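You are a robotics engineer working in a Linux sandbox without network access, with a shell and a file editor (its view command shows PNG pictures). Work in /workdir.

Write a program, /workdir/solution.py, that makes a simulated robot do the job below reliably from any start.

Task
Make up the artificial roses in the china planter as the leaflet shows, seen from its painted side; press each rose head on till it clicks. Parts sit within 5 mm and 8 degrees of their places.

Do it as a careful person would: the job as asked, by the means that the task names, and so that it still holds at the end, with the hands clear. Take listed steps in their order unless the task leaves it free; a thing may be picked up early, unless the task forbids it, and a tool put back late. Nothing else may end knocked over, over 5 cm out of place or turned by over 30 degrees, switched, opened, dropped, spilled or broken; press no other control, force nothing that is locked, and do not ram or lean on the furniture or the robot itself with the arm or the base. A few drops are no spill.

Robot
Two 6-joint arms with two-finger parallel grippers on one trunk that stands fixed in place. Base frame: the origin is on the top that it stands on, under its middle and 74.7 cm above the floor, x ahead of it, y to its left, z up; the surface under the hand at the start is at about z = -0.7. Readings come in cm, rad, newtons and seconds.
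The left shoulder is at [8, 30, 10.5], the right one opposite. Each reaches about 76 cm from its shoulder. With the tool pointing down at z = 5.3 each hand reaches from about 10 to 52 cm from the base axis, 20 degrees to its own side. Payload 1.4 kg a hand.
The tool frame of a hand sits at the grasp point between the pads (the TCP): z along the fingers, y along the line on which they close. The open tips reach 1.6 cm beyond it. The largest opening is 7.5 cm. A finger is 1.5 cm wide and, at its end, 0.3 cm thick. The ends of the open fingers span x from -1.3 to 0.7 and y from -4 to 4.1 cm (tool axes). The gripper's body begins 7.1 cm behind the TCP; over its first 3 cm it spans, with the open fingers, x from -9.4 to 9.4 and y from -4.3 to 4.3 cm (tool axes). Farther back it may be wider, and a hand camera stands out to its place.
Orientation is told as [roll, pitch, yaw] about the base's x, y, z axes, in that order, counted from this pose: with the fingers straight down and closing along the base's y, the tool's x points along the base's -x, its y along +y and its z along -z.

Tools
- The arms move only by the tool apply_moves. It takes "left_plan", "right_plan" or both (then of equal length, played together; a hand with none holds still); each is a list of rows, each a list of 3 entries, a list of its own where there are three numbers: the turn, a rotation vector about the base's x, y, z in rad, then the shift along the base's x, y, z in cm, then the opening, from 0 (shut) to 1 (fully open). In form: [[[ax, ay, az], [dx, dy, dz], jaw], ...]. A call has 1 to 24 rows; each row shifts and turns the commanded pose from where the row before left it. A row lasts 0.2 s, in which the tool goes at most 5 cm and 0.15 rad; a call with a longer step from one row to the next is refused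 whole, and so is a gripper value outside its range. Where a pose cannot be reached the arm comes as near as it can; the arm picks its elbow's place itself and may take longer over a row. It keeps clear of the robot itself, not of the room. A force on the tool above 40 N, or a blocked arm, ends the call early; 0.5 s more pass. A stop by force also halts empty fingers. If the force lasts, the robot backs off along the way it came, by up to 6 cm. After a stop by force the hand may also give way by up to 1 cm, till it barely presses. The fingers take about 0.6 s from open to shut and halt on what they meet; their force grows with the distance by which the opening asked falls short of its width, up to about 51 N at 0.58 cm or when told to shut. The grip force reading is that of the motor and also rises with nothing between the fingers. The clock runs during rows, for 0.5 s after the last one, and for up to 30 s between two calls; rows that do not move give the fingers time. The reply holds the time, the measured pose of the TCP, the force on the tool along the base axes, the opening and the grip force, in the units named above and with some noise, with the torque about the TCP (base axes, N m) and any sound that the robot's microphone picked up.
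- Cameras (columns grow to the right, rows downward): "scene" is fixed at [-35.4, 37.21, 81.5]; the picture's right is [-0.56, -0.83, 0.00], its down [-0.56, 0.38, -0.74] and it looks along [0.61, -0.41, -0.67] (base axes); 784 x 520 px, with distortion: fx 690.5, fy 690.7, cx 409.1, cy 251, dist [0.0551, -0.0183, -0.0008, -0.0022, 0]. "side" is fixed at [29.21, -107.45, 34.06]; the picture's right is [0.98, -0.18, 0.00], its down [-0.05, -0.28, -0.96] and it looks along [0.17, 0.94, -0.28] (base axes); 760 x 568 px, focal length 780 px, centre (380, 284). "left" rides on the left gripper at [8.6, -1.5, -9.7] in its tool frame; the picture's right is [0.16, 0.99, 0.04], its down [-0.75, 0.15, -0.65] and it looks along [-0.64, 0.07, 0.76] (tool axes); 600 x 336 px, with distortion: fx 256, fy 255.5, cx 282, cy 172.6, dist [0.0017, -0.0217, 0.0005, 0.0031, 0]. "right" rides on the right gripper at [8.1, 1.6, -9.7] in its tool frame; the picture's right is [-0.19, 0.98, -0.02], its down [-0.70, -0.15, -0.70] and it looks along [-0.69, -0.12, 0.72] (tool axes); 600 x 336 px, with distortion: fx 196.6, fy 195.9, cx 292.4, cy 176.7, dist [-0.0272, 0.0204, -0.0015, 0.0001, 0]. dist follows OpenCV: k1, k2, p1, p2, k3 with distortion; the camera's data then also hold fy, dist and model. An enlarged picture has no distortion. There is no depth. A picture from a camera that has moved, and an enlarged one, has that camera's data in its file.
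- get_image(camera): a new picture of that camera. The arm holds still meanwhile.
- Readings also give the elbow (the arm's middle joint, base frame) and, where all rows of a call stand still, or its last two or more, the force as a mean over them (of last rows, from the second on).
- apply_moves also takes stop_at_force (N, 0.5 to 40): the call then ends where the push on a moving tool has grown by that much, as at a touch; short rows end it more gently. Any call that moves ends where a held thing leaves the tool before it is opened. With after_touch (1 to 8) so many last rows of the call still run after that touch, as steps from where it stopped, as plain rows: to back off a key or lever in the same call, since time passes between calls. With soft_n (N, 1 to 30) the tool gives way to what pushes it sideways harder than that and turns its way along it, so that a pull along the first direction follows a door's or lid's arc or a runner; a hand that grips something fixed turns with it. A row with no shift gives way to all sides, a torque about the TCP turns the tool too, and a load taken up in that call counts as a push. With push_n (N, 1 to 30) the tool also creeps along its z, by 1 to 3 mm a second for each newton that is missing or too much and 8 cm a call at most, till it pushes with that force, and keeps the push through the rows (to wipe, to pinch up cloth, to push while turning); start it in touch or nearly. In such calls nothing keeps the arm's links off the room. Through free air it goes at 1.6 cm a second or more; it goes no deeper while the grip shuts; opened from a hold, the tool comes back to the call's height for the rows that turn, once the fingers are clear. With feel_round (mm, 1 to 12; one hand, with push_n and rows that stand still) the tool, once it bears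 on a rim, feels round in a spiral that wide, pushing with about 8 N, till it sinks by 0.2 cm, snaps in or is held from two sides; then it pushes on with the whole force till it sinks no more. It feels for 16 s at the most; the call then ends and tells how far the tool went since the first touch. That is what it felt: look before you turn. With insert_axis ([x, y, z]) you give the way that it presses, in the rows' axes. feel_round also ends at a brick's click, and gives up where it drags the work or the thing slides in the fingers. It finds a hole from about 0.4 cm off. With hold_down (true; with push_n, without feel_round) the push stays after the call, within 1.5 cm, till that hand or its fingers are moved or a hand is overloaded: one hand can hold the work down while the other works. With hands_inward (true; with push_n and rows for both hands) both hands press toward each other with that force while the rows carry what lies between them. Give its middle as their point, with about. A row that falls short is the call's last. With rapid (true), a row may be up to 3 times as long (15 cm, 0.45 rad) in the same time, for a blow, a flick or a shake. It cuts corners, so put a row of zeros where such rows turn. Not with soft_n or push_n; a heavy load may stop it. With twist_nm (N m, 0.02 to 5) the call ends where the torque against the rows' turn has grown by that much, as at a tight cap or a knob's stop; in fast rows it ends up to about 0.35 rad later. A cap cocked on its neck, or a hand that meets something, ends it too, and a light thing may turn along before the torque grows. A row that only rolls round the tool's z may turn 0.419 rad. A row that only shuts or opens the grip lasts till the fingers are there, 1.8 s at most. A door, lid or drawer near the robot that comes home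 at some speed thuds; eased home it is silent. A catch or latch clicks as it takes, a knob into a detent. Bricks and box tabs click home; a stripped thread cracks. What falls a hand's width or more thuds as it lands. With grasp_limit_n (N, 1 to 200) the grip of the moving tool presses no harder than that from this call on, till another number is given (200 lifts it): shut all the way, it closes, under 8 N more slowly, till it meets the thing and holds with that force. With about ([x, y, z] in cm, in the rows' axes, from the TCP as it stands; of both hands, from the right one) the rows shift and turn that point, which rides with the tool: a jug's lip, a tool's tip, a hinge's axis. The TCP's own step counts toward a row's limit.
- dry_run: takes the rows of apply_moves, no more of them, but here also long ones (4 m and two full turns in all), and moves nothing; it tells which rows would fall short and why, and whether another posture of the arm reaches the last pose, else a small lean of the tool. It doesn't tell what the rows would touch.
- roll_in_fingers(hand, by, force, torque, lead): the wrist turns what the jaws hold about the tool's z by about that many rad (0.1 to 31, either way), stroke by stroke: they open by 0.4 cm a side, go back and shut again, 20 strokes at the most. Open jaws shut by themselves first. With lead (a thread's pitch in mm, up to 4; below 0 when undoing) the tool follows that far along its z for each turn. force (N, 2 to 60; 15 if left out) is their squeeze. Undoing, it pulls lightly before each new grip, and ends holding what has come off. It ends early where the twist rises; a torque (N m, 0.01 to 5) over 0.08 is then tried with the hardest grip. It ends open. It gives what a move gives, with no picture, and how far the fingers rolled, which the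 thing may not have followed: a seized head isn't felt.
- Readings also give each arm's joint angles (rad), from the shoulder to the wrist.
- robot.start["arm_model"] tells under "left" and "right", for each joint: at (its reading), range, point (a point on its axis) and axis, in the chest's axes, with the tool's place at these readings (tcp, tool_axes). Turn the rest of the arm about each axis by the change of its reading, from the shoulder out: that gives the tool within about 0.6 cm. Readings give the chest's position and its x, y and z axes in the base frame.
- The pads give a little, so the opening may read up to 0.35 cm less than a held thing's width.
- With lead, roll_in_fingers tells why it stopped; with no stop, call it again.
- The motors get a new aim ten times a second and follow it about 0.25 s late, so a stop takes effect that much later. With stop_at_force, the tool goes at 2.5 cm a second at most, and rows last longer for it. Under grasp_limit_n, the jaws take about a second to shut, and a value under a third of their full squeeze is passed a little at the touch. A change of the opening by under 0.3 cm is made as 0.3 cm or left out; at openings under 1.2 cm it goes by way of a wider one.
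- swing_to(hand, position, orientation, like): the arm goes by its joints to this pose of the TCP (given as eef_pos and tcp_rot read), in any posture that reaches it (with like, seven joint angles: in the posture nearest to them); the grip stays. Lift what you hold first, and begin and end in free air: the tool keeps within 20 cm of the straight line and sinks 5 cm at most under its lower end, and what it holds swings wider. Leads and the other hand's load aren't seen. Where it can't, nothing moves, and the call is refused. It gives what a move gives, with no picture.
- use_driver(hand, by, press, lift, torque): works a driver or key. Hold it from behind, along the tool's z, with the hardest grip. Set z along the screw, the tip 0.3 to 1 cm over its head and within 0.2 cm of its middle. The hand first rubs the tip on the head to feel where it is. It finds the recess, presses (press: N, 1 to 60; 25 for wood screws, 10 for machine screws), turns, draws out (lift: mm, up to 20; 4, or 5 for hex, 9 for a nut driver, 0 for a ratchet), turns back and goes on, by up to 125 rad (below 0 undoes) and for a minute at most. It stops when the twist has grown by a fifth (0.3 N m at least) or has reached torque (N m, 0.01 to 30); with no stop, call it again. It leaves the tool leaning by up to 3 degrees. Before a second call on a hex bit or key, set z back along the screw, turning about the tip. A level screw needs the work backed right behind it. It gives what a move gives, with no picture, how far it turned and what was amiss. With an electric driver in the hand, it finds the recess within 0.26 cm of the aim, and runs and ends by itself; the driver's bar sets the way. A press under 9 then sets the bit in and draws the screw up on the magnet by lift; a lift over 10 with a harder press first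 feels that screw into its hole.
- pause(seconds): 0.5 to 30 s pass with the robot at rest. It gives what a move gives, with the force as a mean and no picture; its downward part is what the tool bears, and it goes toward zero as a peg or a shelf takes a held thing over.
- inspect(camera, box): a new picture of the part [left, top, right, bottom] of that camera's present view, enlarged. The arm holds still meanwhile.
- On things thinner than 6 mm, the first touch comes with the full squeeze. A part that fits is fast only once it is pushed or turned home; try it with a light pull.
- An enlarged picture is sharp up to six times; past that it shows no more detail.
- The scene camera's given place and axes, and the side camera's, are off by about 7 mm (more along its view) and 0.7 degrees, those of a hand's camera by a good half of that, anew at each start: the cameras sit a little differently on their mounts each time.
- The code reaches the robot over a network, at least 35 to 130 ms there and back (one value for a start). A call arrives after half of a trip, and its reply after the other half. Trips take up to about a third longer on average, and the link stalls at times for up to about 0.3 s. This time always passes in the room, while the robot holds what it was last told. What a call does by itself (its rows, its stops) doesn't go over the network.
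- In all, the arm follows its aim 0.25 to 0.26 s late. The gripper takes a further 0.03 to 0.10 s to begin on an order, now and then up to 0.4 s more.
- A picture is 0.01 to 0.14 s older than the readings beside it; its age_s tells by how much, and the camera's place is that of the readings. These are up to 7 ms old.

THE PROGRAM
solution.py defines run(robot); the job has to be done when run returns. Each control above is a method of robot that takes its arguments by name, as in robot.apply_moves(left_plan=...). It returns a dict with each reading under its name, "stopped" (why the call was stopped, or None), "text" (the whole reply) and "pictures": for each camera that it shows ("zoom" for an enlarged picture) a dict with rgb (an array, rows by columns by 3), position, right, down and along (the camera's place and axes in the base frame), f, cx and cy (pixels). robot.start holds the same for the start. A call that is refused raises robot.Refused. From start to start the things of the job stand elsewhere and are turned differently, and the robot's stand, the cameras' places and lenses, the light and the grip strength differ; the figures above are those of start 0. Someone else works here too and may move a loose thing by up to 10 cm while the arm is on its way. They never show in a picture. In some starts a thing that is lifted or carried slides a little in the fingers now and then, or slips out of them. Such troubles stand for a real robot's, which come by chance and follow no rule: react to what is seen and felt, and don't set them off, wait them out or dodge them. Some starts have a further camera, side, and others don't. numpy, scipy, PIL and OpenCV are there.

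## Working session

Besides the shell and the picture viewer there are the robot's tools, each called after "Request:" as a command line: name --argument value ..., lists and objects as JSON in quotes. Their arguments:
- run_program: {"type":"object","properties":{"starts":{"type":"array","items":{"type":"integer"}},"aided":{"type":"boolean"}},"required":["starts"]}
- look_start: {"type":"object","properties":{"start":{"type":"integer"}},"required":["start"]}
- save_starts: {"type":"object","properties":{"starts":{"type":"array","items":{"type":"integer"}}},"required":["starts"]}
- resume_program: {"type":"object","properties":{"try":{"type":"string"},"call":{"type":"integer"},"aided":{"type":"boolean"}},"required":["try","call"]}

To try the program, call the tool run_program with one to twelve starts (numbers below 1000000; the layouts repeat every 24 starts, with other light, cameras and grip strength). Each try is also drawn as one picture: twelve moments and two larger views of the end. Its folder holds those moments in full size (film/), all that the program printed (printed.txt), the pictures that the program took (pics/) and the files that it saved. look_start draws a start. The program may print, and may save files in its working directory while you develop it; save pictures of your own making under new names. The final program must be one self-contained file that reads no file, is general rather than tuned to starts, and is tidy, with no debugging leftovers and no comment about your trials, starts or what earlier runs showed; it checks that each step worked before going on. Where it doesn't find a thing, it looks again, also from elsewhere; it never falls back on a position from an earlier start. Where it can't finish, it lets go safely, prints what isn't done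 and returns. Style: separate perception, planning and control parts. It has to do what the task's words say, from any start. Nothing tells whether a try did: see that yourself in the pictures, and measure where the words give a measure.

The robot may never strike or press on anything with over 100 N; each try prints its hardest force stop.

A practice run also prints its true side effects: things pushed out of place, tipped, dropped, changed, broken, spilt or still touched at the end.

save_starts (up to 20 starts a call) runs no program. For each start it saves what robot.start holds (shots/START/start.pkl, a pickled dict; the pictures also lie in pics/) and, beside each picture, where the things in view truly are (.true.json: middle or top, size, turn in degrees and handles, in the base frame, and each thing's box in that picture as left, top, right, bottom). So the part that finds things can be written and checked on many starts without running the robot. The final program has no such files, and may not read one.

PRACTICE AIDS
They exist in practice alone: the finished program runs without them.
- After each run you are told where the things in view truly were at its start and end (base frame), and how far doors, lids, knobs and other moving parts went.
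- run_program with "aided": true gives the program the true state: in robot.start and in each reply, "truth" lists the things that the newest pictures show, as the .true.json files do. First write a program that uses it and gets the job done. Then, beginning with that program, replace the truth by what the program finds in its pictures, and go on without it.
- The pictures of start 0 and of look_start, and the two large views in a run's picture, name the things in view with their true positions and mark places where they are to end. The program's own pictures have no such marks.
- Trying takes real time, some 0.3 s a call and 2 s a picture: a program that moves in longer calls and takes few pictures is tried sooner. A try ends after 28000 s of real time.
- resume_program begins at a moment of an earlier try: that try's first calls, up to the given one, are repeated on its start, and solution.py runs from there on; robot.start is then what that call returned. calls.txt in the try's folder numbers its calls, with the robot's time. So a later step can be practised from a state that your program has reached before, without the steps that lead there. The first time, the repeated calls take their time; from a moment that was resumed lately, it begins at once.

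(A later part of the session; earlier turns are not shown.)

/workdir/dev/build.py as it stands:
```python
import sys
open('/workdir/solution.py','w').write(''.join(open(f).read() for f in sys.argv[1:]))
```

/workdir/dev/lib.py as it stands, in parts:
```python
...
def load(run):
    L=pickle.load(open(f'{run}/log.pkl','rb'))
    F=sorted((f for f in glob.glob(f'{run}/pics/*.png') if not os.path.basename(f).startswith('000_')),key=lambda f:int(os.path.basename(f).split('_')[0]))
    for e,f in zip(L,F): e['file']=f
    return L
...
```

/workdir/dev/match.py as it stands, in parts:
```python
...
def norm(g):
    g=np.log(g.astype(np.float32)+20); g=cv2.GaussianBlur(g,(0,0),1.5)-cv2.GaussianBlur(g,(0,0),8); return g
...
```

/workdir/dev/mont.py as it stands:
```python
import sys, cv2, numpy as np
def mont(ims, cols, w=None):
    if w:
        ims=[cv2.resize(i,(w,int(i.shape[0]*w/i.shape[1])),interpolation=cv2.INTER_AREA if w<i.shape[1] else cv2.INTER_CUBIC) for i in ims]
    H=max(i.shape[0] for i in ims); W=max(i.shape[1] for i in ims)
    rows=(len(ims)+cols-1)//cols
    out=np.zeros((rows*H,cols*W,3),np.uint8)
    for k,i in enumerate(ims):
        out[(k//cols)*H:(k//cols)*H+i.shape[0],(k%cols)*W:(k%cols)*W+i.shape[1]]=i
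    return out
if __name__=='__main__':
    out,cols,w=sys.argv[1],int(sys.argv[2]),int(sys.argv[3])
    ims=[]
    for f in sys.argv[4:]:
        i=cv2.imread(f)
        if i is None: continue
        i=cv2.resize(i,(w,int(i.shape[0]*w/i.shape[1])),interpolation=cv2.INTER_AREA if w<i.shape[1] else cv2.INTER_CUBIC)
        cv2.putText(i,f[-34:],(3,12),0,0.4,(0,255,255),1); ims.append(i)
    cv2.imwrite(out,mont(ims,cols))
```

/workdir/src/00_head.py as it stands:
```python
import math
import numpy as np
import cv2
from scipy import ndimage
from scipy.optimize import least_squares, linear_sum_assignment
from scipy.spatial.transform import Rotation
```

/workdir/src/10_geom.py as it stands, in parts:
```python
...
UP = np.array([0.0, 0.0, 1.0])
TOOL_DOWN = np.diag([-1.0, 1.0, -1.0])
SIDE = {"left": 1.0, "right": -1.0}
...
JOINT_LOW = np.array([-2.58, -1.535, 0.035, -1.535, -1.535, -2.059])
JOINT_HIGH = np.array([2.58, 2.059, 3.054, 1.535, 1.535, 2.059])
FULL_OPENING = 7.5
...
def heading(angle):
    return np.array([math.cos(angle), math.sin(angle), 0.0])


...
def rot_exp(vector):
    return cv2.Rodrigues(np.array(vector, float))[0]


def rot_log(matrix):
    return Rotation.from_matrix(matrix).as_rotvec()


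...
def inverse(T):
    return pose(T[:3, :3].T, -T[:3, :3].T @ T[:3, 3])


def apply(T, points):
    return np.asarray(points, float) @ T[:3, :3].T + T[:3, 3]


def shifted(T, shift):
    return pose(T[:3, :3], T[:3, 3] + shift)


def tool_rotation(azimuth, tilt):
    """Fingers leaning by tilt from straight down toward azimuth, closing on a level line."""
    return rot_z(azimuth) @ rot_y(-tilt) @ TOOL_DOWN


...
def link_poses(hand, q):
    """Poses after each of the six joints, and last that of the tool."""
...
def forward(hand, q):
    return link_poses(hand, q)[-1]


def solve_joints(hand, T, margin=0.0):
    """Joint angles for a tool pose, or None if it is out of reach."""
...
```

```bash
cd /workdir
cat >> src/10_geom.py <<'E'


JOINT_AXIS = (2, 1, 1, 1, 0, 2)
LINK_MASSES = ((1, (0, 0, 13), 1.3), (2, (-1, 0, 13), 1.0), (3, (0, 0, 4), 0.45),
               (4, (0, 0, 3), 0.4), (5, (1, 0, 9), 0.6))          # link, centre, kg
JOINT_FLEX = np.array([0, 0.75, 1.0, 4.2, 8.5, 0]) / 1000         # rad per N m
JOINT_SAG = np.array([0, 1.0, 0, 0.7, 1.0, 2.0]) / 1000           # play taken up by weight


def jacobian(links, point):
    """Rows: the point's shift, then the turn, for each joint's unit step."""
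    axes = np.array([links[j][:3, JOINT_AXIS[j]] for j in range(6)])
    arms = point - np.array([links[j][:3, 3] for j in range(6)])
    return np.vstack([np.cross(axes, arms).T, axes.T])


def sag(hand, q):
    """How far the links hang off the motors' angles under their own weight."""
    links = link_poses(hand, q)
    torque = np.zeros(6)
    for link, centre, mass in LINK_MASSES:
        torque[:link + 1] -= 0.0981 * mass * jacobian(links, apply(links[link], centre))[2, :link + 1]
    return JOINT_FLEX * torque + JOINT_SAG * np.tanh(torque / 0.03)
E
cat > src/60_arm.py <<'E'


# =============================================================================================
# Control: one arm
# =============================================================================================

FRICTION_BAND = np.array([5.0, 11.0, 12.0, 12.5, 10.0, 5.5]) / 1000   # a joint trails its aim by this
JOINT_STIFFNESS = np.array([80.0, 80.0, 80.0, 10.0, 10.0, 10.0])      # N m per rad
AIM_NOISE = 0.05
_STEPS = np.linspace(-1, 1, 11)
SEARCH_GRID = np.stack(np.meshgrid(_STEPS, _STEPS, _STEPS), -1).reshape(-1, 3)
NOISE_SAMPLES = AIM_NOISE * np.array([[1, 1, 1], [1, -1, -1], [-1, 1, -1], [-1, -1, 1],
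                                      [-1, -1, -1], [-1, 1, 1], [1, -1, 1], [1, 1, -1]])


class Trouble(Exception):
    """A step did not go as planned; the caller looks again and tries anew."""


class Arm:
    """Moves one arm in calibrated coordinates, allowing for its friction, play and sag."""

    def __init__(self, robot, hand):
        self.robot, self.hand = robot, hand
        self.offsets = np.zeros(6)
        self.backlash = np.array([1.9, 0.4, 0.01, 0.3, 0.8, 0.6]) / 1000
        self.play = np.zeros(6)
        self.band = np.array([-FRICTION_BAND, FRICTION_BAND])
        self.jaw = 1.0
        self.read = None
        self.heard = ""
        self.take_reading(robot.start)
        self.aim = forward(hand, self.read)

    def take_reading(self, reply):
        rotation = Rotation.from_euler("xyz", reply[self.hand + "_tcp_rot"]).as_matrix() @ TOOL_DOWN
        q = solve_joints(self.hand, pose(rotation, reply[self.hand + "_eef_pos"]), -0.09)
        if q is None:
            a, side = reply[self.hand + "_joint angles"], SIDE[self.hand]
            q = np.array([-side * a[0], a[1], a[3], a[4], -side * (a[5] - math.pi / 2), -side * a[6]])
        if self.read is not None:
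            self.play = np.clip(self.play + (q - self.read) / self.backlash, -1, 1)
        self.read = q
        self.width = reply[self.hand + "_gripper_width"]
        self.force = np.array(reply[self.hand + "_wrist_force"], float)

    @property
    def joints(self):
        return self.read + self.offsets + sag(self.hand, self.read) - self.backlash * self.play

    @property
    def pose(self):
        return forward(self.hand, self.joints)

    def motor_angles(self, q):
        return q - self.offsets - sag(self.hand, q)

    def send(self, aims, **options):
        """Plays a list of aims for the tool, one row each. Tells why it stopped early, or None."""
        for first in range(0, len(aims), 24):
            rows, aim = [], self.aim
            for T in aims[first:first + 24]:
                turn = np.round(rot_log(T[:3, :3] @ aim[:3, :3].T), 3)
                shift = np.round(T[:3, 3] - aim[:3, 3], 2)
                aim = pose(rot_exp(turn) @ aim[:3, :3], aim[:3, 3] + shift)
                rows.append([turn.tolist(), shift.tolist(), float(self.jaw)])
            reply = self.robot.apply_moves(**{self.hand + "_plan": rows}, **options)
            self.aim, self.reply = aim, reply
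            self.take_reading(reply)
            self.heard += " ".join(str(v) for k, v in reply.items() if "sound" in k or "heard" in k)
            if reply["stopped"] or any("out of reach" in key for key in reply):
                self.aim = forward(self.hand, self.read)
                return str(reply["stopped"] or "out of reach")
        return None

    def follow(self, path, speed=1.0, **options):
        """Runs through joint-space waypoints, easing in and out."""
        start = solve_joints(self.hand, self.aim, -0.09)
        corners = [self.read if start is None else start] + [self.motor_angles(q) for q in path]
        fine = np.vstack([np.linspace(a, b, 3 + int(np.abs(b - a).max() / 0.05))[:-1]
                          for a, b in zip(corners, corners[1:])] + [corners[-1]])
        poses = [forward(self.hand, q) for q in fine]
        effort = [max(np.linalg.norm(B[:3, 3] - A[:3, 3]) / 4.4, np.abs(b - a).max() / 0.2,
                      np.linalg.norm(B[:3, :3] - A[:3, :3]) / math.sqrt(2) / 0.135, 1e-6)
                  for A, B, a, b in zip(poses, poses[1:], fine, fine[1:])]
        along = np.r_[0, np.cumsum(effort)] / speed
        count = math.ceil(along[-1] + 1.0)
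        pace = np.r_[0.5, np.ones(count - 2), 0.5]
        marks = np.cumsum(pace) / pace.sum() * along[-1]
        rows = np.array([np.interp(marks, along, fine[:, j]) for j in range(6)]).T
        self.band += 0.3 * (np.array([-FRICTION_BAND, FRICTION_BAND]) - self.band)
        return self.send([forward(self.hand, np.clip(q, JOINT_LOW + 0.012, JOINT_HIGH - 0.012))
                          for q in rows], **options)

    def slide(self, shift, pace=1.0, **options):
        """Shifts the aim along a straight line, pace cm a row."""
        count = max(1, math.ceil(np.linalg.norm(shift) / pace))
        return self.send([shifted(self.aim, np.asarray(shift) * (k + 1) / count) for k in range(count)],
                         **options)

    def nudge(self, shift, point=(0, 0, 0), weights=(1, 1, 1), pace=0.6):
        """Shifts a point of the tool, picking the aim that gets it there through the joints' friction."""
        links = link_poses(self.hand, self.read)
        response = jacobian(links, apply(links[-1], point))[:3]
        to_joints = np.linalg.inv(jacobian(links, links[-1][:3, 3]))[:, :3]
        lead, before = self.lead(), self.read
        best = np.array(shift, float)
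        for reach in (0.9, 0.25, 0.06):
            tries = best + reach * SEARCH_GRID
            leads = lead + (tries[:, None] + NOISE_SAMPLES) @ to_joints.T
            steps = leads - np.clip(leads, *self.band)
            slack = np.clip(steps, -self.backlash * (1 + self.play), self.backlash * (1 - self.play))
            misses = ((steps - 0 * slack) @ response.T - shift) * weights
            cost = (misses ** 2).sum(2).mean(1) + 1e-5 * ((leads / FRICTION_BAND) ** 2).sum(2).mean(1)
            best = tries[np.argmin(cost)]
        stopped = self.slide(best, pace)
        lead, step = self.lead(), self.read - before
        for row, sign in enumerate((-1, 1)):
            at_edge = ((sign * step > 0.002 + 2 * self.backlash) | (sign * lead > sign * self.band[row]))
            limits = np.sort([sign * 0.1 * FRICTION_BAND, sign * 2.2 * FRICTION_BAND], axis=0)
            self.band[row] = np.clip(self.band[row] + 0.5 * at_edge * (lead - self.band[row]), *limits)
        return stopped

    def lead(self):
        """How far each joint's aim lies ahead of its reading."""
        q = solve_joints(self.hand, self.aim, -0.09)
        return np.zeros(6) if q is None else q - self.read

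    def settle(self, target, point=(0, 0, 0), across=0.05, height=0.12, tries=8):
        """Brings a point of the tool to a place, within the given errors if it can."""
        for attempt in range(tries + 1):
            miss = target - apply(self.pose, point)
            if np.linalg.norm(miss[:2]) < across * (1 + 0.1 * attempt) and abs(miss[2]) < height:
                return True
            if attempt == tries or self.nudge(miss, point, (1, 1, min(1.0, 1.3 * across / height))):
                return False

    def set_opening(self, width, force=None, wait=1):
        self.jaw = float(np.clip(width / FULL_OPENING, 0, 1))
        self.send([self.aim] * wait, **({"grasp_limit_n": force} if force else {}))
E
cat > exp/base2.py <<'E'

import pickle, time
np.set_printoptions(precision=2,suppress=True,linewidth=200)
def cam_pose(p): return pose(np.c_[p['right'],p['down'],p['along']],p['position'])
SIDECAM=dict(position=[29.21,-107.45,34.06],right=[0.9839,-0.1787,0.0],down=[-0.0507,-0.2792,-0.9589],along=[0.1714,0.9435,-0.2838],f=780.3,cx=380,cy=284)
def peek(robot,P,r):
    c=SIDECAM; L=apply(inverse(cam_pose(c)),P); u=c['f']*L[0]/L[2]+c['cx']; v=c['f']*L[1]/L[2]+c['cy']; k=c['f']*r/L[2]
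    return robot.inspect(camera='side',box=[int(u-k),int(v-k),int(u+k),int(v+k)])
def truth(robot,name,near):
    T=robot.get_image(camera='side')['truth']; c=[t for t in T if name in t['name'] and np.linalg.norm(np.array(t['centre'])[:2]-near[:2])<3.5]
    if not c: c=[t for t in robot.get_image(camera='right')['truth'] if name in t['name']]
    return min(c,key=lambda t:np.linalg.norm(np.array(t['centre'])[:2]-near[:2]))
def say(tag,a,t=None):
    print(tag,'tcp',a.pose[:3,3],'w',a.width,'F',a.force,'lead',(a.lead()*1000).round(),a.heard,{k:v for k,v in a.reply.items() if not k.startswith(('left_','right_','chest','text','truth','pic','clock','right joints')) and v},(t['centre'],t['yaw'],t['tilt'],t['foot_top_z']) if t else '')
    a.heard=''
def go(a,T,speed=.8):
    q=solve_joints(a.hand,T); assert q is not None,T
    s=a.follow([q],speed)
    if s: print('STOP',s)
E
cat > exp/e7.py <<'E'
def run(robot):
    l=Arm(robot,'left'); a=Arm(robot,'right'); a.offsets=np.array([3.4,-1.6,10.3,-16.2,3.7,-16.7])/1000
    go(l,pose(tool_rotation(0.2,0.3),[36,40,20]))
    B=np.array([23,-24.7,4.6]); R=tool_rotation(np.radians(-71),0.15)
    go(a,pose(R,B+UP*8)); a.slide(-UP*7); print(a.settle(B)); a.set_opening(0,25,4); say('grip',a,truth(robot,'block',B))
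    a.slide(UP*7.5); say('lift',a,truth(robot,'block',B))
    P=np.array([39.2,-20.8,11.6]); go(a,pose(tool_rotation(np.radians(-81),0.15),P+UP*.5),.4); a.settle(P); t=truth(robot,'block',P); say('over',a,t); peek(robot,P,10)
    a.settle(a.pose[:3,3]+np.r_[(P-t['centre'])[:2],0])
    for i in range(7): a.slide(-UP*1.0,.5); say('down',a)
    a.set_opening(7.5,None,3); say('open',a,truth(robot,'block',P)); peek(robot,P-UP*6,7); a.slide(UP*8)
    ax=heading(np.radians(-81))
    for S,name,k in ((np.array([42.4,5.0,6.3]),'medium',-1),(np.array([41.6,9.1,6.3]),'short',-2)):
        R=tool_rotation(0.5,0.85); back=-heading(.5)*4
        a.jaw=.35; go(a,pose(R,[40,-12,16])); go(a,pose(R,S+back+UP*4)); go(a,pose(R,S+back)); a.slide(-back); a.settle(S); a.set_opening(0,25,4); say('grip',a,truth(robot,name,S))
        a.slide(UP*4.5); t=truth(robot,name,S); say('lift',a,t); a.slide(back+UP*4)
        H=np.r_[(np.array(truth(robot,'block',P)['centre'])+ax*k*4.95)[:2],13.2]
        go(a,pose(tool_rotation(0.3,0.85),H+UP)); a.settle(H); t=truth(robot,name,H); say('over',a,t); a.settle(a.pose[:3,3]+np.r_[(H-t['centre'])[:2],0]); peek(robot,H-UP*6.5,2.5); robot.inspect(camera='right',box=[200,0,340,100])
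        for i in range(9):
            a.slide(-UP*.6,.3); say('down',a)
            if a.force[2]>7: break
        say('in',a,truth(robot,name,H))
        a.set_opening(2.5,None,3); say('open',a,truth(robot,name,H)); a.slide(-heading(.3)*5+UP*2); a.slide(UP*10,2); peek(robot,H-UP*3,8)
E
python3 dev/build.py src/00_head.py src/10_geom.py src/60_arm.py exp/base2.py exp/e7.py
```

```text
(no output)
```

Request:
run_program --starts '[0]' --aided true

```text
start 0: the program ran to its end; ended at 124 s after 122 calls; force stops 0; side effects: none; picture: runs/013_start0/film.png
truly, at the start (base frame, cm): china planter middle [39.2, -20.8, 2.2], turned -81.0 degrees; stem block middle [23.0, -24.7, 2.4], turned -71.0 degrees; short flower stem middle [40.9, 13.1, 5.7], turned -80.0 degrees; medium flower stem middle [42.4, 5.0, 7.4], turned -80.0 degrees; leaf pair middle [50.2, 3.3, 0.2], turned -171.0 degrees; long flower stem middle [39.2, 21.3, 9.1], turned -80.0 degrees; leaf pair middle [14.9, 14.4, 0.2], turned 76.0 degrees; medium flower stem middle [40.2, 17.2, 7.4], turned -80.0 degrees; leaf pair middle [24.5, 30.1, 0.2], turned -115.0 degrees; short flower stem middle [41.6, 9.1, 5.7], turned -80.0 degrees; yellow rose head middle [50.1, -20.1, 1.0], turned 112.0 degrees; white rose head middle [63.2, -41.9, 1.0], turned 136.0 degrees; blue rose head middle [34.6, -36.6, 1.0], turned 9.0 degrees; red rose head middle [56.5, -33.3, 1.0], turned 170.0 degrees; pink rose head middle [31.6, -48.1, 1.0], turned -133.0 degrees; rose planter leaflet middle [67.7, -8.5, 13.1], turned -79.0 degrees
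truly, at the end (base frame, cm): china planter middle [35.2, -24.4, 2.2], turned -65.0 degrees; stem block middle [34.8, -23.7, 5.8], turned -65.0 degrees; short flower stem middle [40.9, 13.1, 5.7], turned -80.0 degrees; medium flower stem middle [48.0, -18.6, -0.2], turned -37.0 degrees; leaf pair middle [50.2, 3.3, 0.2], turned -171.0 degrees; long flower stem middle [39.2, 21.3, 9.1], turned -80.0 degrees; leaf pair middle [14.9, 14.4, 0.2], turned 76.0 degrees; medium flower stem middle [40.2, 17.2, 7.4], turned -80.0 degrees; leaf pair middle [24.5, 30.1, 0.2], turned -115.0 degrees; short flower stem middle [34.4, 1.7, -0.3], turned -154.0 degrees; yellow rose head middle [50.2, -20.2, 1.0], turned 111.0 degrees; white rose head middle [63.2, -41.9, 1.0], turned 136.0 degrees; blue rose head middle [34.6, -36.6, 1.0], turned 9.0 degrees; red rose head middle [56.5, -33.3, 1.0], turned 170.0 degrees; pink rose head middle [31.6, -48.1, 1.0], turned -133.0 degrees; rose planter leaflet middle [67.7, -8.5, 13.1], turned -79.0 degrees
 14.7  4.9] lead [ -70.   20.   47.  163.  257. -101.]  {} 
down tcp [ 37.58 -14.78  15.33] w 0.72 F [-0.7 14.8  5.1] lead [ -71.   27.   47.  164.  260. -102.]  {} 
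down tcp [ 37.56 -14.64  14.82] w 0.72 F [ 0.3 15.8  5.7] lead [ -71.   28.   48.  165.  268. -102.]  {} 
down tcp [ 37.54 -14.58  14.17] w 0.72 F [-0.3 15.9  4.3] lead [ -72.   29.   43.  170.  272. -103.]  {} 
down tcp [ 37.64 -14.48  13.95] w 0.72 F [-1.4 15.4  6.1] lead [ -70.   32.   50.  168.  277. -101.]  {} 
down tcp [ 37.79 -14.5   13.85] w 0.72 F [-2.5 13.1  8. ] lead [ -74.   42.   53.  171.  270. -104.]  {} 
in tcp [ 37.79 -14.5   13.85] w 0.72 F [-2.5 13.1  8. ] lead [ -74.   42.   53.  171.  270. -104.]  {} ([37.5, -14.0, 15.6], -67.0, 29, [8.7, 22.5])
open tcp [ 38.99 -21.29  10.31] w 2.52 F [0.4 1.1 4.8] lead [ -3.  16.  35.  89.  13. -13.]  {} ([48.0, -18.6, -0.2], -37.0, 89, [-1.1, 0.7])
grip tcp [41.65  9.17  6.38] w 0.58 F [-0.9 -1.5  0.6] lead [ 4.  7. -3.  5. -2.  6.]  {} ([41.6, 9.1, 5.7], -81.0, 0, [-0.1, 11.6])
lift tcp [41.6   9.16  9.3 ] w 0.58 F [ 0.9  0.4 -1. ] lead [  4. -18. -10.   8.   1.   4.]  {} ([41.5, 9.0, 8.6], -80.0, 1, [2.7, 14.4])
over tcp [ 36.97 -13.18  13.99] w 0.61 F [-0.7  6.1  2.7] lead [-28.   2.  27.  73.  87. -56.]  {} ([36.7, -12.7, 13.4], -80.0, 13, [7.6, 19.2])
down tcp [ 36.77 -13.57  14.23] w 0.58 F [ 0.4 11.1  3.6] lead [-44.   4.  29.  95. 144. -67.]  {} 
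down tcp [ 36.76 -13.51  13.87] w 0.58 F [0.  9.  2.9] lead [-43.   8.  33.  92. 149. -68.]  {} 
down tcp [ 36.88 -13.46  13.69] w 0.58 F [-1.5  9.   3.4] lead [-42.  13.  39.  92. 152. -67.]  {} 
down tcp [ 37.01 -13.39  13.4 ] w 0.58 F [-2.4  9.3  5. ] lead [-42.  19.  37. 103. 152. -67.]  {} 
down tcp [ 37.09 -13.33  13.14] w 0.58 F [-2.9  9.2  5.1] lead [-42.  26.  37. 108. 154. -68.]  {} 
down tcp [ 37.26 -13.25  12.81] w 0.58 F [-2.2  8.7  4.4] lead [-43.  28.  40. 115. 153. -68.]  {} 
down tcp [ 37.33 -13.17  12.48] w 0.58 F [-2.8  9.7  5.7] lead [-43.  31.  43. 116. 157. -68.]  {} 
down tcp [ 37.5  -13.07  12.12] w 0.58 F [-2.1  9.4  6.5] lead [-44.  32.  45. 122. 158. -69.]  {} 
down tcp [ 37.61 -12.92  11.65] w 0.58 F [-2.2 10.4  7. ] lead [-43.  31.  44. 133. 163. -67.]  {} 
in tcp [ 37.61 -12.92  11.65] w 0.58 F [-2.2 10.4  7. ] lead [-43.  31.  44. 133. 163. -67.]  {} ([37.5, -12.2, 11.2], -72.0, 21, [5.6, 16.9])
open tcp [ 38.23 -14.27  11.25] w 2.56 F [-0.6  6.6  6.3] lead [-30.  28.  37. 136. 103. -48.] thud {'heard': 'thud'} ([34.4, 1.7, -0.3], -154.0, 90, [-0.8, 0.1])
```

```bash
cd /workdir; R=$(ls -d runs/* | tail -1); head -28 $R/printed.txt | tr -s ' '; python3 dev/mont.py /tmp/a.png 4 480 $(ls $R/pics/*zoom.png)
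```

```text
True
grip tcp [ 22.82 -24.75 4.3 ] w 5.11 F [0. 0.2 1. ] lead [-1. 6. 3. -9. 7. -1.] {} ([23.0, -24.8, 2.4], -71.0, 0, [-0.7, 5.4])
lift tcp [ 22.95 -24.75 11.17] w 5.11 F [-0.9 -0.8 -2.7] lead [ -0. -7. -13. 9. 5. 1.] {} ([22.9, -24.8, 9.2], -71.0, 1, [6.1, 12.3])
over tcp [ 39.19 -20.8 11.55] w 5.11 F [-0.2 0.4 -0.6] lead [ 0. 4. 10. -14. 4. 1.] {} ([39.2, -20.9, 9.8], -81.0, 0, [6.7, 12.9])
down tcp [ 39.22 -20.68 10.9 ] w 5.11 F [ 0.8 -0.4 0. ] lead [ -2. 1. 15. -17. 4. -3.] {} 
down tcp [ 39.21 -20.68 9.82] w 5.11 F [ 0.1 -0.1 0.7] lead [ -2. 1. 11. -14. 4. -1.] {} 
down tcp [ 39.25 -20.67 9.11] w 5.11 F [-1.3 -0.2 1.3] lead [ -2. 4. 19. -20. 4. -1.] {} 
down tcp [ 39.21 -20.68 8.26] w 5.11 F [-0.2 0. 1.2] lead [ -2. 5. 24. -28. 4. -2.] {} 
down tcp [ 39.19 -20.68 7.41] w 5.11 F [ 0.1 -0.7 7.2] lead [ -1. 9. 24. -30. 4. 0.] {} 
down tcp [ 39.14 -20.69 7.33] w 5.11 F [ 1.9 0.8 13.4] lead [ -1. 26. 41. -54. 3. -1.] {} 
down tcp [ 39.15 -20.69 7.26] w 5.11 F [ 2.2 -2.1 17. ] lead [ -3. 43. 57. -77. 4. -1.] {} 
open tcp [ 39.03 -20.7 7.4 ] w 7.49 F [-0.9 -0.5 -0.1] lead [ -2. 46. 58. -84. 5. -0.] {} ([39.1, -20.5, 5.7], -81.0, 11, [0.3, 11.2])
grip tcp [42.32 5. 5.93] w 0.72 F [-0.6 -0.3 0.3] lead [-4. 10. 2. -1. -2. -0.] {} ([42.3, 5.1, 7.4], -80.0, 1, [-0.1, 14.9])
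lift tcp [42.32 4.93 8.68] w 0.72 F [ 0.2 -0.2 -2. ] lead [ -2. -17. -16. 20. -1. 0.] {} ([42.3, 5.0, 10.1], -80.0, 1, [2.6, 17.6])
over tcp [ 37.69 -14.3 14.43] w 0.72 F [ 0. 15.4 3.6] lead [ -71. 11. 36. 149. 236. -101.] {} ([37.5, -13.9, 16.1], -71.0, 25, [9.0, 23.3])
down tcp [ 37.58 -14.82 15.7 ] w 0.72 F [ 0.2 14.7 4.9] lead [ -70. 20. 47. 163. 257. -101.] {} 
down tcp [ 37.58 -14.78 15.33] w 0.72 F [-0.7 14.8 5.1] lead [ -71. 27. 47. 164. 260. -102.] {} 
down tcp [ 37.56 -14.64 14.82] w 0.72 F [ 0.3 15.8 5.7] lead [ -71. 28. 48. 165. 268. -102.] {} 
down tcp [ 37.54 -14.58 14.17] w 0.72 F [-0.3 15.9 4.3] lead [ -72. 29. 43. 170. 272. -103.] {} 
down tcp [ 37.64 -14.48 13.95] w 0.72 F [-1.4 15.4 6.1] lead [ -70. 32. 50. 168. 277. -101.] {} 
down tcp [ 37.79 -14.5 13.85] w 0.72 F [-2.5 13.1 8. ] lead [ -74. 42. 53. 171. 270. -104.] {} 
in tcp [ 37.79 -14.5 13.85] w 0.72 F [-2.5 13.1 8. ] lead [ -74. 42. 53. 171. 270. -104.] {} ([37.5, -14.0, 15.6], -67.0, 29, [8.7, 22.5])
open tcp [ 38.99 -21.29 10.31] w 2.52 F [0.4 1.1 4.8] lead [ -3. 16. 35. 89. 13. -13.] {} ([48.0, -18.6, -0.2], -37.0, 89, [-1.1, 0.7])
grip tcp [41.65 9.17 6.38] w 0.58 F [-0.9 -1.5 0.6] lead [ 4. 7. -3. 5. -2. 6.] {} ([41.6, 9.1, 5.7], -81.0, 0, [-0.1, 11.6])
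lift tcp [41.6 9.16 9.3 ] w 0.58 F [ 0.9 0.4 -1. ] lead [ 4. -18. -10. 8. 1. 4.] {} ([41.5, 9.0, 8.6], -80.0, 1, [2.7, 14.4])
over tcp [ 36.97 -13.18 13.99] w 0.61 F [-0.7 6.1 2.7] lead [-28. 2. 27. 73. 87. -56.] {} ([36.7, -12.7, 13.4], -80.0, 13, [7.6, 19.2])
down tcp [ 36.77 -13.57 14.23] w 0.58 F [ 0.4 11.1 3.6] lead [-44. 4. 29. 95. 144. -67.] {} 
down tcp [ 36.76 -13.51 13.87] w 0.58 F [0. 9. 2.9] lead [-43. 8. 33. 92. 149. -68.] {} 
```

View /tmp/a.png

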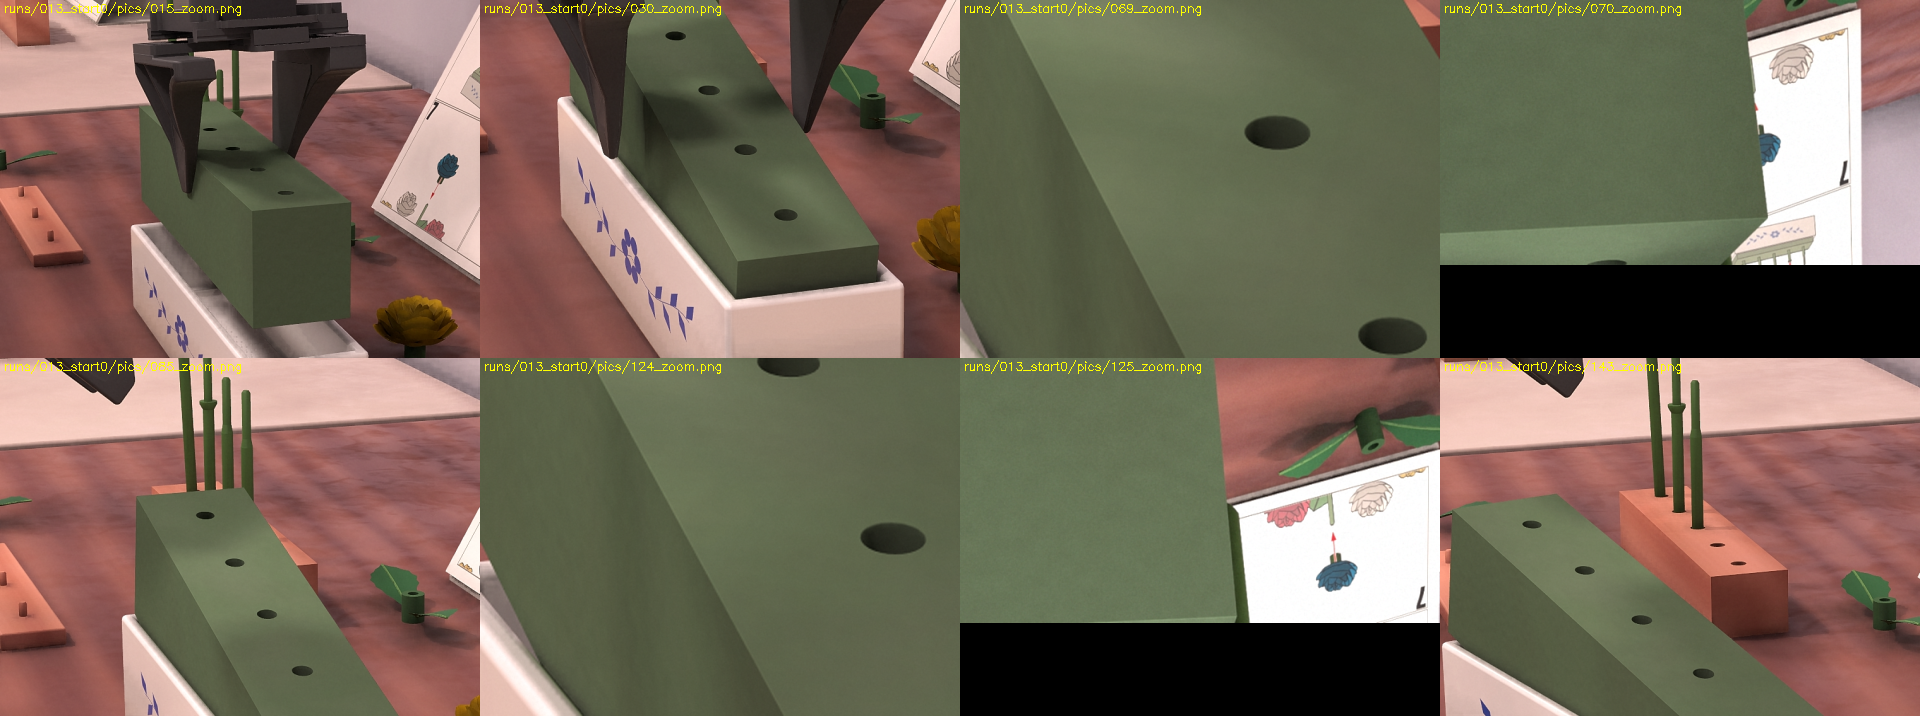

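```bash
cd /workdir && ls && ls src exp dev runs && cat src/00_head.py src/10_geom.py
```

```text
dev
exp
pics
runs
shots
solution.py
src
start0
dev:
ana4.py
ana4b.py
build.py
fiterr.py
fitkin.py
fitkin2.py
lib.py
match.py
mont.py
ref.png
ref.py
refpose.npy
stiff.py
tab.py
tab2.py

exp:
base1.py
base2.py
e1.py
e2.py
e3.py
e4.py
e5.py
e6.py
e7.py

runs:
003_start0
004_start13
005_start0
006_start0
006_start24
006_start48
007_start0
008_start0
008_start24
009_start0
010_start0
011_start0
012_start0
013_start0

src:
00_head.py
10_geom.py
60_arm.py
import math
import numpy as np
import cv2
from scipy import ndimage
from scipy.optimize import least_squares, linear_sum_assignment
from scipy.spatial.transform import Rotation


# =============================================================================================
# Geometry and kinematics (cm, rad; a pose is a 4 x 4 matrix in the base frame)
# =============================================================================================

UP = np.array([0.0, 0.0, 1.0])
TOOL_DOWN = np.diag([-1.0, 1.0, -1.0])
SIDE = {"left": 1.0, "right": -1.0}
SHOULDER_OUT, UPPER_ARM, FOREARM, FOREARM_BEND = 2.0, 26.40, 25.224, 0.2412
WRIST_LINK, HAND_LENGTH, HAND_CRANK = 7.40, 16.65, 4.40
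JOINT_LOW = np.array([-2.58, -1.535, 0.035, -1.535, -1.535, -2.059])
JOINT_HIGH = np.array([2.58, 2.059, 3.054, 1.535, 1.535, 2.059])
FULL_OPENING = 7.5


def unit(v):
    v = np.asarray(v, float)
    return v / max(np.linalg.norm(v), 1e-12)


def wrap(angle, period=2 * math.pi):
    return (angle + period / 2) % period - period / 2


def heading(angle):
    return np.array([math.cos(angle), math.sin(angle), 0.0])


def bearing(v):
    return math.atan2(v[1], v[0])


def rot_x(a):
    c, s = math.cos(a), math.sin(a)
    return np.array([[1, 0, 0], [0, c, -s], [0, s, c]])


def rot_y(a):
    c, s = math.cos(a), math.sin(a)
    return np.array([[c, 0, s], [0, 1, 0], [-s, 0, c]])


def rot_z(a):
    c, s = math.cos(a), math.sin(a)
    return np.array([[c, -s, 0], [s, c, 0], [0, 0, 1]])


def rot_exp(vector):
    return cv2.Rodrigues(np.array(vector, float))[0]


def rot_log(matrix):
    return Rotation.from_matrix(matrix).as_rotvec()


def rot_between(a, b):
    """The smallest rotation that turns direction a into direction b."""
    axis = np.cross(unit(a), unit(b))
    return rot_exp(unit(axis) * math.atan2(np.linalg.norm(axis), unit(a) @ unit(b)))


def pose(rotation=np.eye(3), position=(0, 0, 0)):
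    T = np.eye(4)
    T[:3, :3], T[:3, 3] = rotation, position
    return T


def small_pose(six):
    return pose(rot_exp(six[:3]), six[3:6])


def inverse(T):
    return pose(T[:3, :3].T, -T[:3, :3].T @ T[:3, 3])


def apply(T, points):
    return np.asarray(points, float) @ T[:3, :3].T + T[:3, 3]


def shifted(T, shift):
    return pose(T[:3, :3], T[:3, 3] + shift)


def tool_rotation(azimuth, tilt):
    """Fingers leaning by tilt from straight down toward azimuth, closing on a level line."""
    return rot_z(azimuth) @ rot_y(-tilt) @ TOOL_DOWN


def arm_foot(hand):
    return np.array([6.0, 30.0 * SIDE[hand], 10.5])


def link_poses(hand, q):
    """Poses after each of the six joints, and last that of the tool."""
    R = rot_z(q[0])
    links = [pose(R, arm_foot(hand))]
    p = arm_foot(hand) + SHOULDER_OUT * R[:, 0]
    R = R @ rot_y(q[1])
    links.append(pose(R, p))
    p = p + UPPER_ARM * R[:, 2]
    R = R @ rot_y(q[2] - FOREARM_BEND)
    links.append(pose(R, p))
    p = p + FOREARM * R[:, 2]
    R = R @ rot_y(q[3] + FOREARM_BEND)
    links.append(pose(R, p))
    p = p + WRIST_LINK * R[:, 2]
    R = R @ rot_x(q[4])
    links.append(pose(R, p))
    R = R @ rot_z(q[5])
    links.append(pose(R, p))
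    links.append(pose(R, p + HAND_CRANK * R[:, 0] + HAND_LENGTH * R[:, 2]))
    return links


def forward(hand, q):
    return link_poses(hand, q)[-1]


def solve_joints(hand, T, margin=0.0):
    """Joint angles for a tool pose, or None if it is out of reach."""
    R = T[:3, :3]
    wrist = T[:3, 3] - HAND_CRANK * R[:, 0] - HAND_LENGTH * R[:, 2] - arm_foot(hand)
    q1 = bearing(wrist)
    M = rot_z(-q1) @ R
    q5 = -math.asin(max(-1.0, min(1.0, M[1, 2])))
    pitch = math.atan2(M[0, 2], M[2, 2]) % (2 * math.pi)
    q6 = math.atan2(M[1, 0], M[1, 1])
    out = math.hypot(wrist[0], wrist[1]) - SHOULDER_OUT - WRIST_LINK * math.sin(pitch)
    up = wrist[2] - WRIST_LINK * math.cos(pitch)
    c = (out * out + up * up - UPPER_ARM ** 2 - FOREARM ** 2) / (2 * UPPER_ARM * FOREARM)
    if not -1 < c < math.cos(0.2 + 2 * margin):
        return None
    bend = math.acos(c)
    q2 = math.atan2(out, up) - math.atan2(FOREARM * math.sin(bend), UPPER_ARM + FOREARM * c)
    q3 = bend + FOREARM_BEND
    q = np.array([q1, q2, q3, pitch - q2 - q3, q5, q6])
    if np.any(q < JOINT_LOW + margin) or np.any(q > JOINT_HIGH - margin):
        return None
    return q


JOINT_AXIS = (2, 1, 1, 1, 0, 2)
LINK_MASSES = ((1, (0, 0, 13), 1.3), (2, (-1, 0, 13), 1.0), (3, (0, 0, 4), 0.45),
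               (4, (0, 0, 3), 0.4), (5, (1, 0, 9), 0.6))          # link, centre, kg
JOINT_FLEX = np.array([0, 0.75, 1.0, 4.2, 8.5, 0]) / 1000         # rad per N m
JOINT_SAG = np.array([0, 1.0, 0, 0.7, 1.0, 2.0]) / 1000           # play taken up by weight


def jacobian(links, point):
    """Rows: the point's shift, then the turn, for each joint's unit step."""
    axes = np.array([links[j][:3, JOINT_AXIS[j]] for j in range(6)])
    arms = point - np.array([links[j][:3, 3] for j in range(6)])
    return np.vstack([np.cross(axes, arms).T, axes.T])


def sag(hand, q):
    """How far the links hang off the motors' angles under their own weight."""
    links = link_poses(hand, q)
    torque = np.zeros(6)
    for link, centre, mass in LINK_MASSES:
        torque[:link + 1] -= 0.0981 * mass * jacobian(links, apply(links[link], centre))[2, :link + 1]
    return JOINT_FLEX * torque + JOINT_SAG * np.tanh(torque / 0.03)
```

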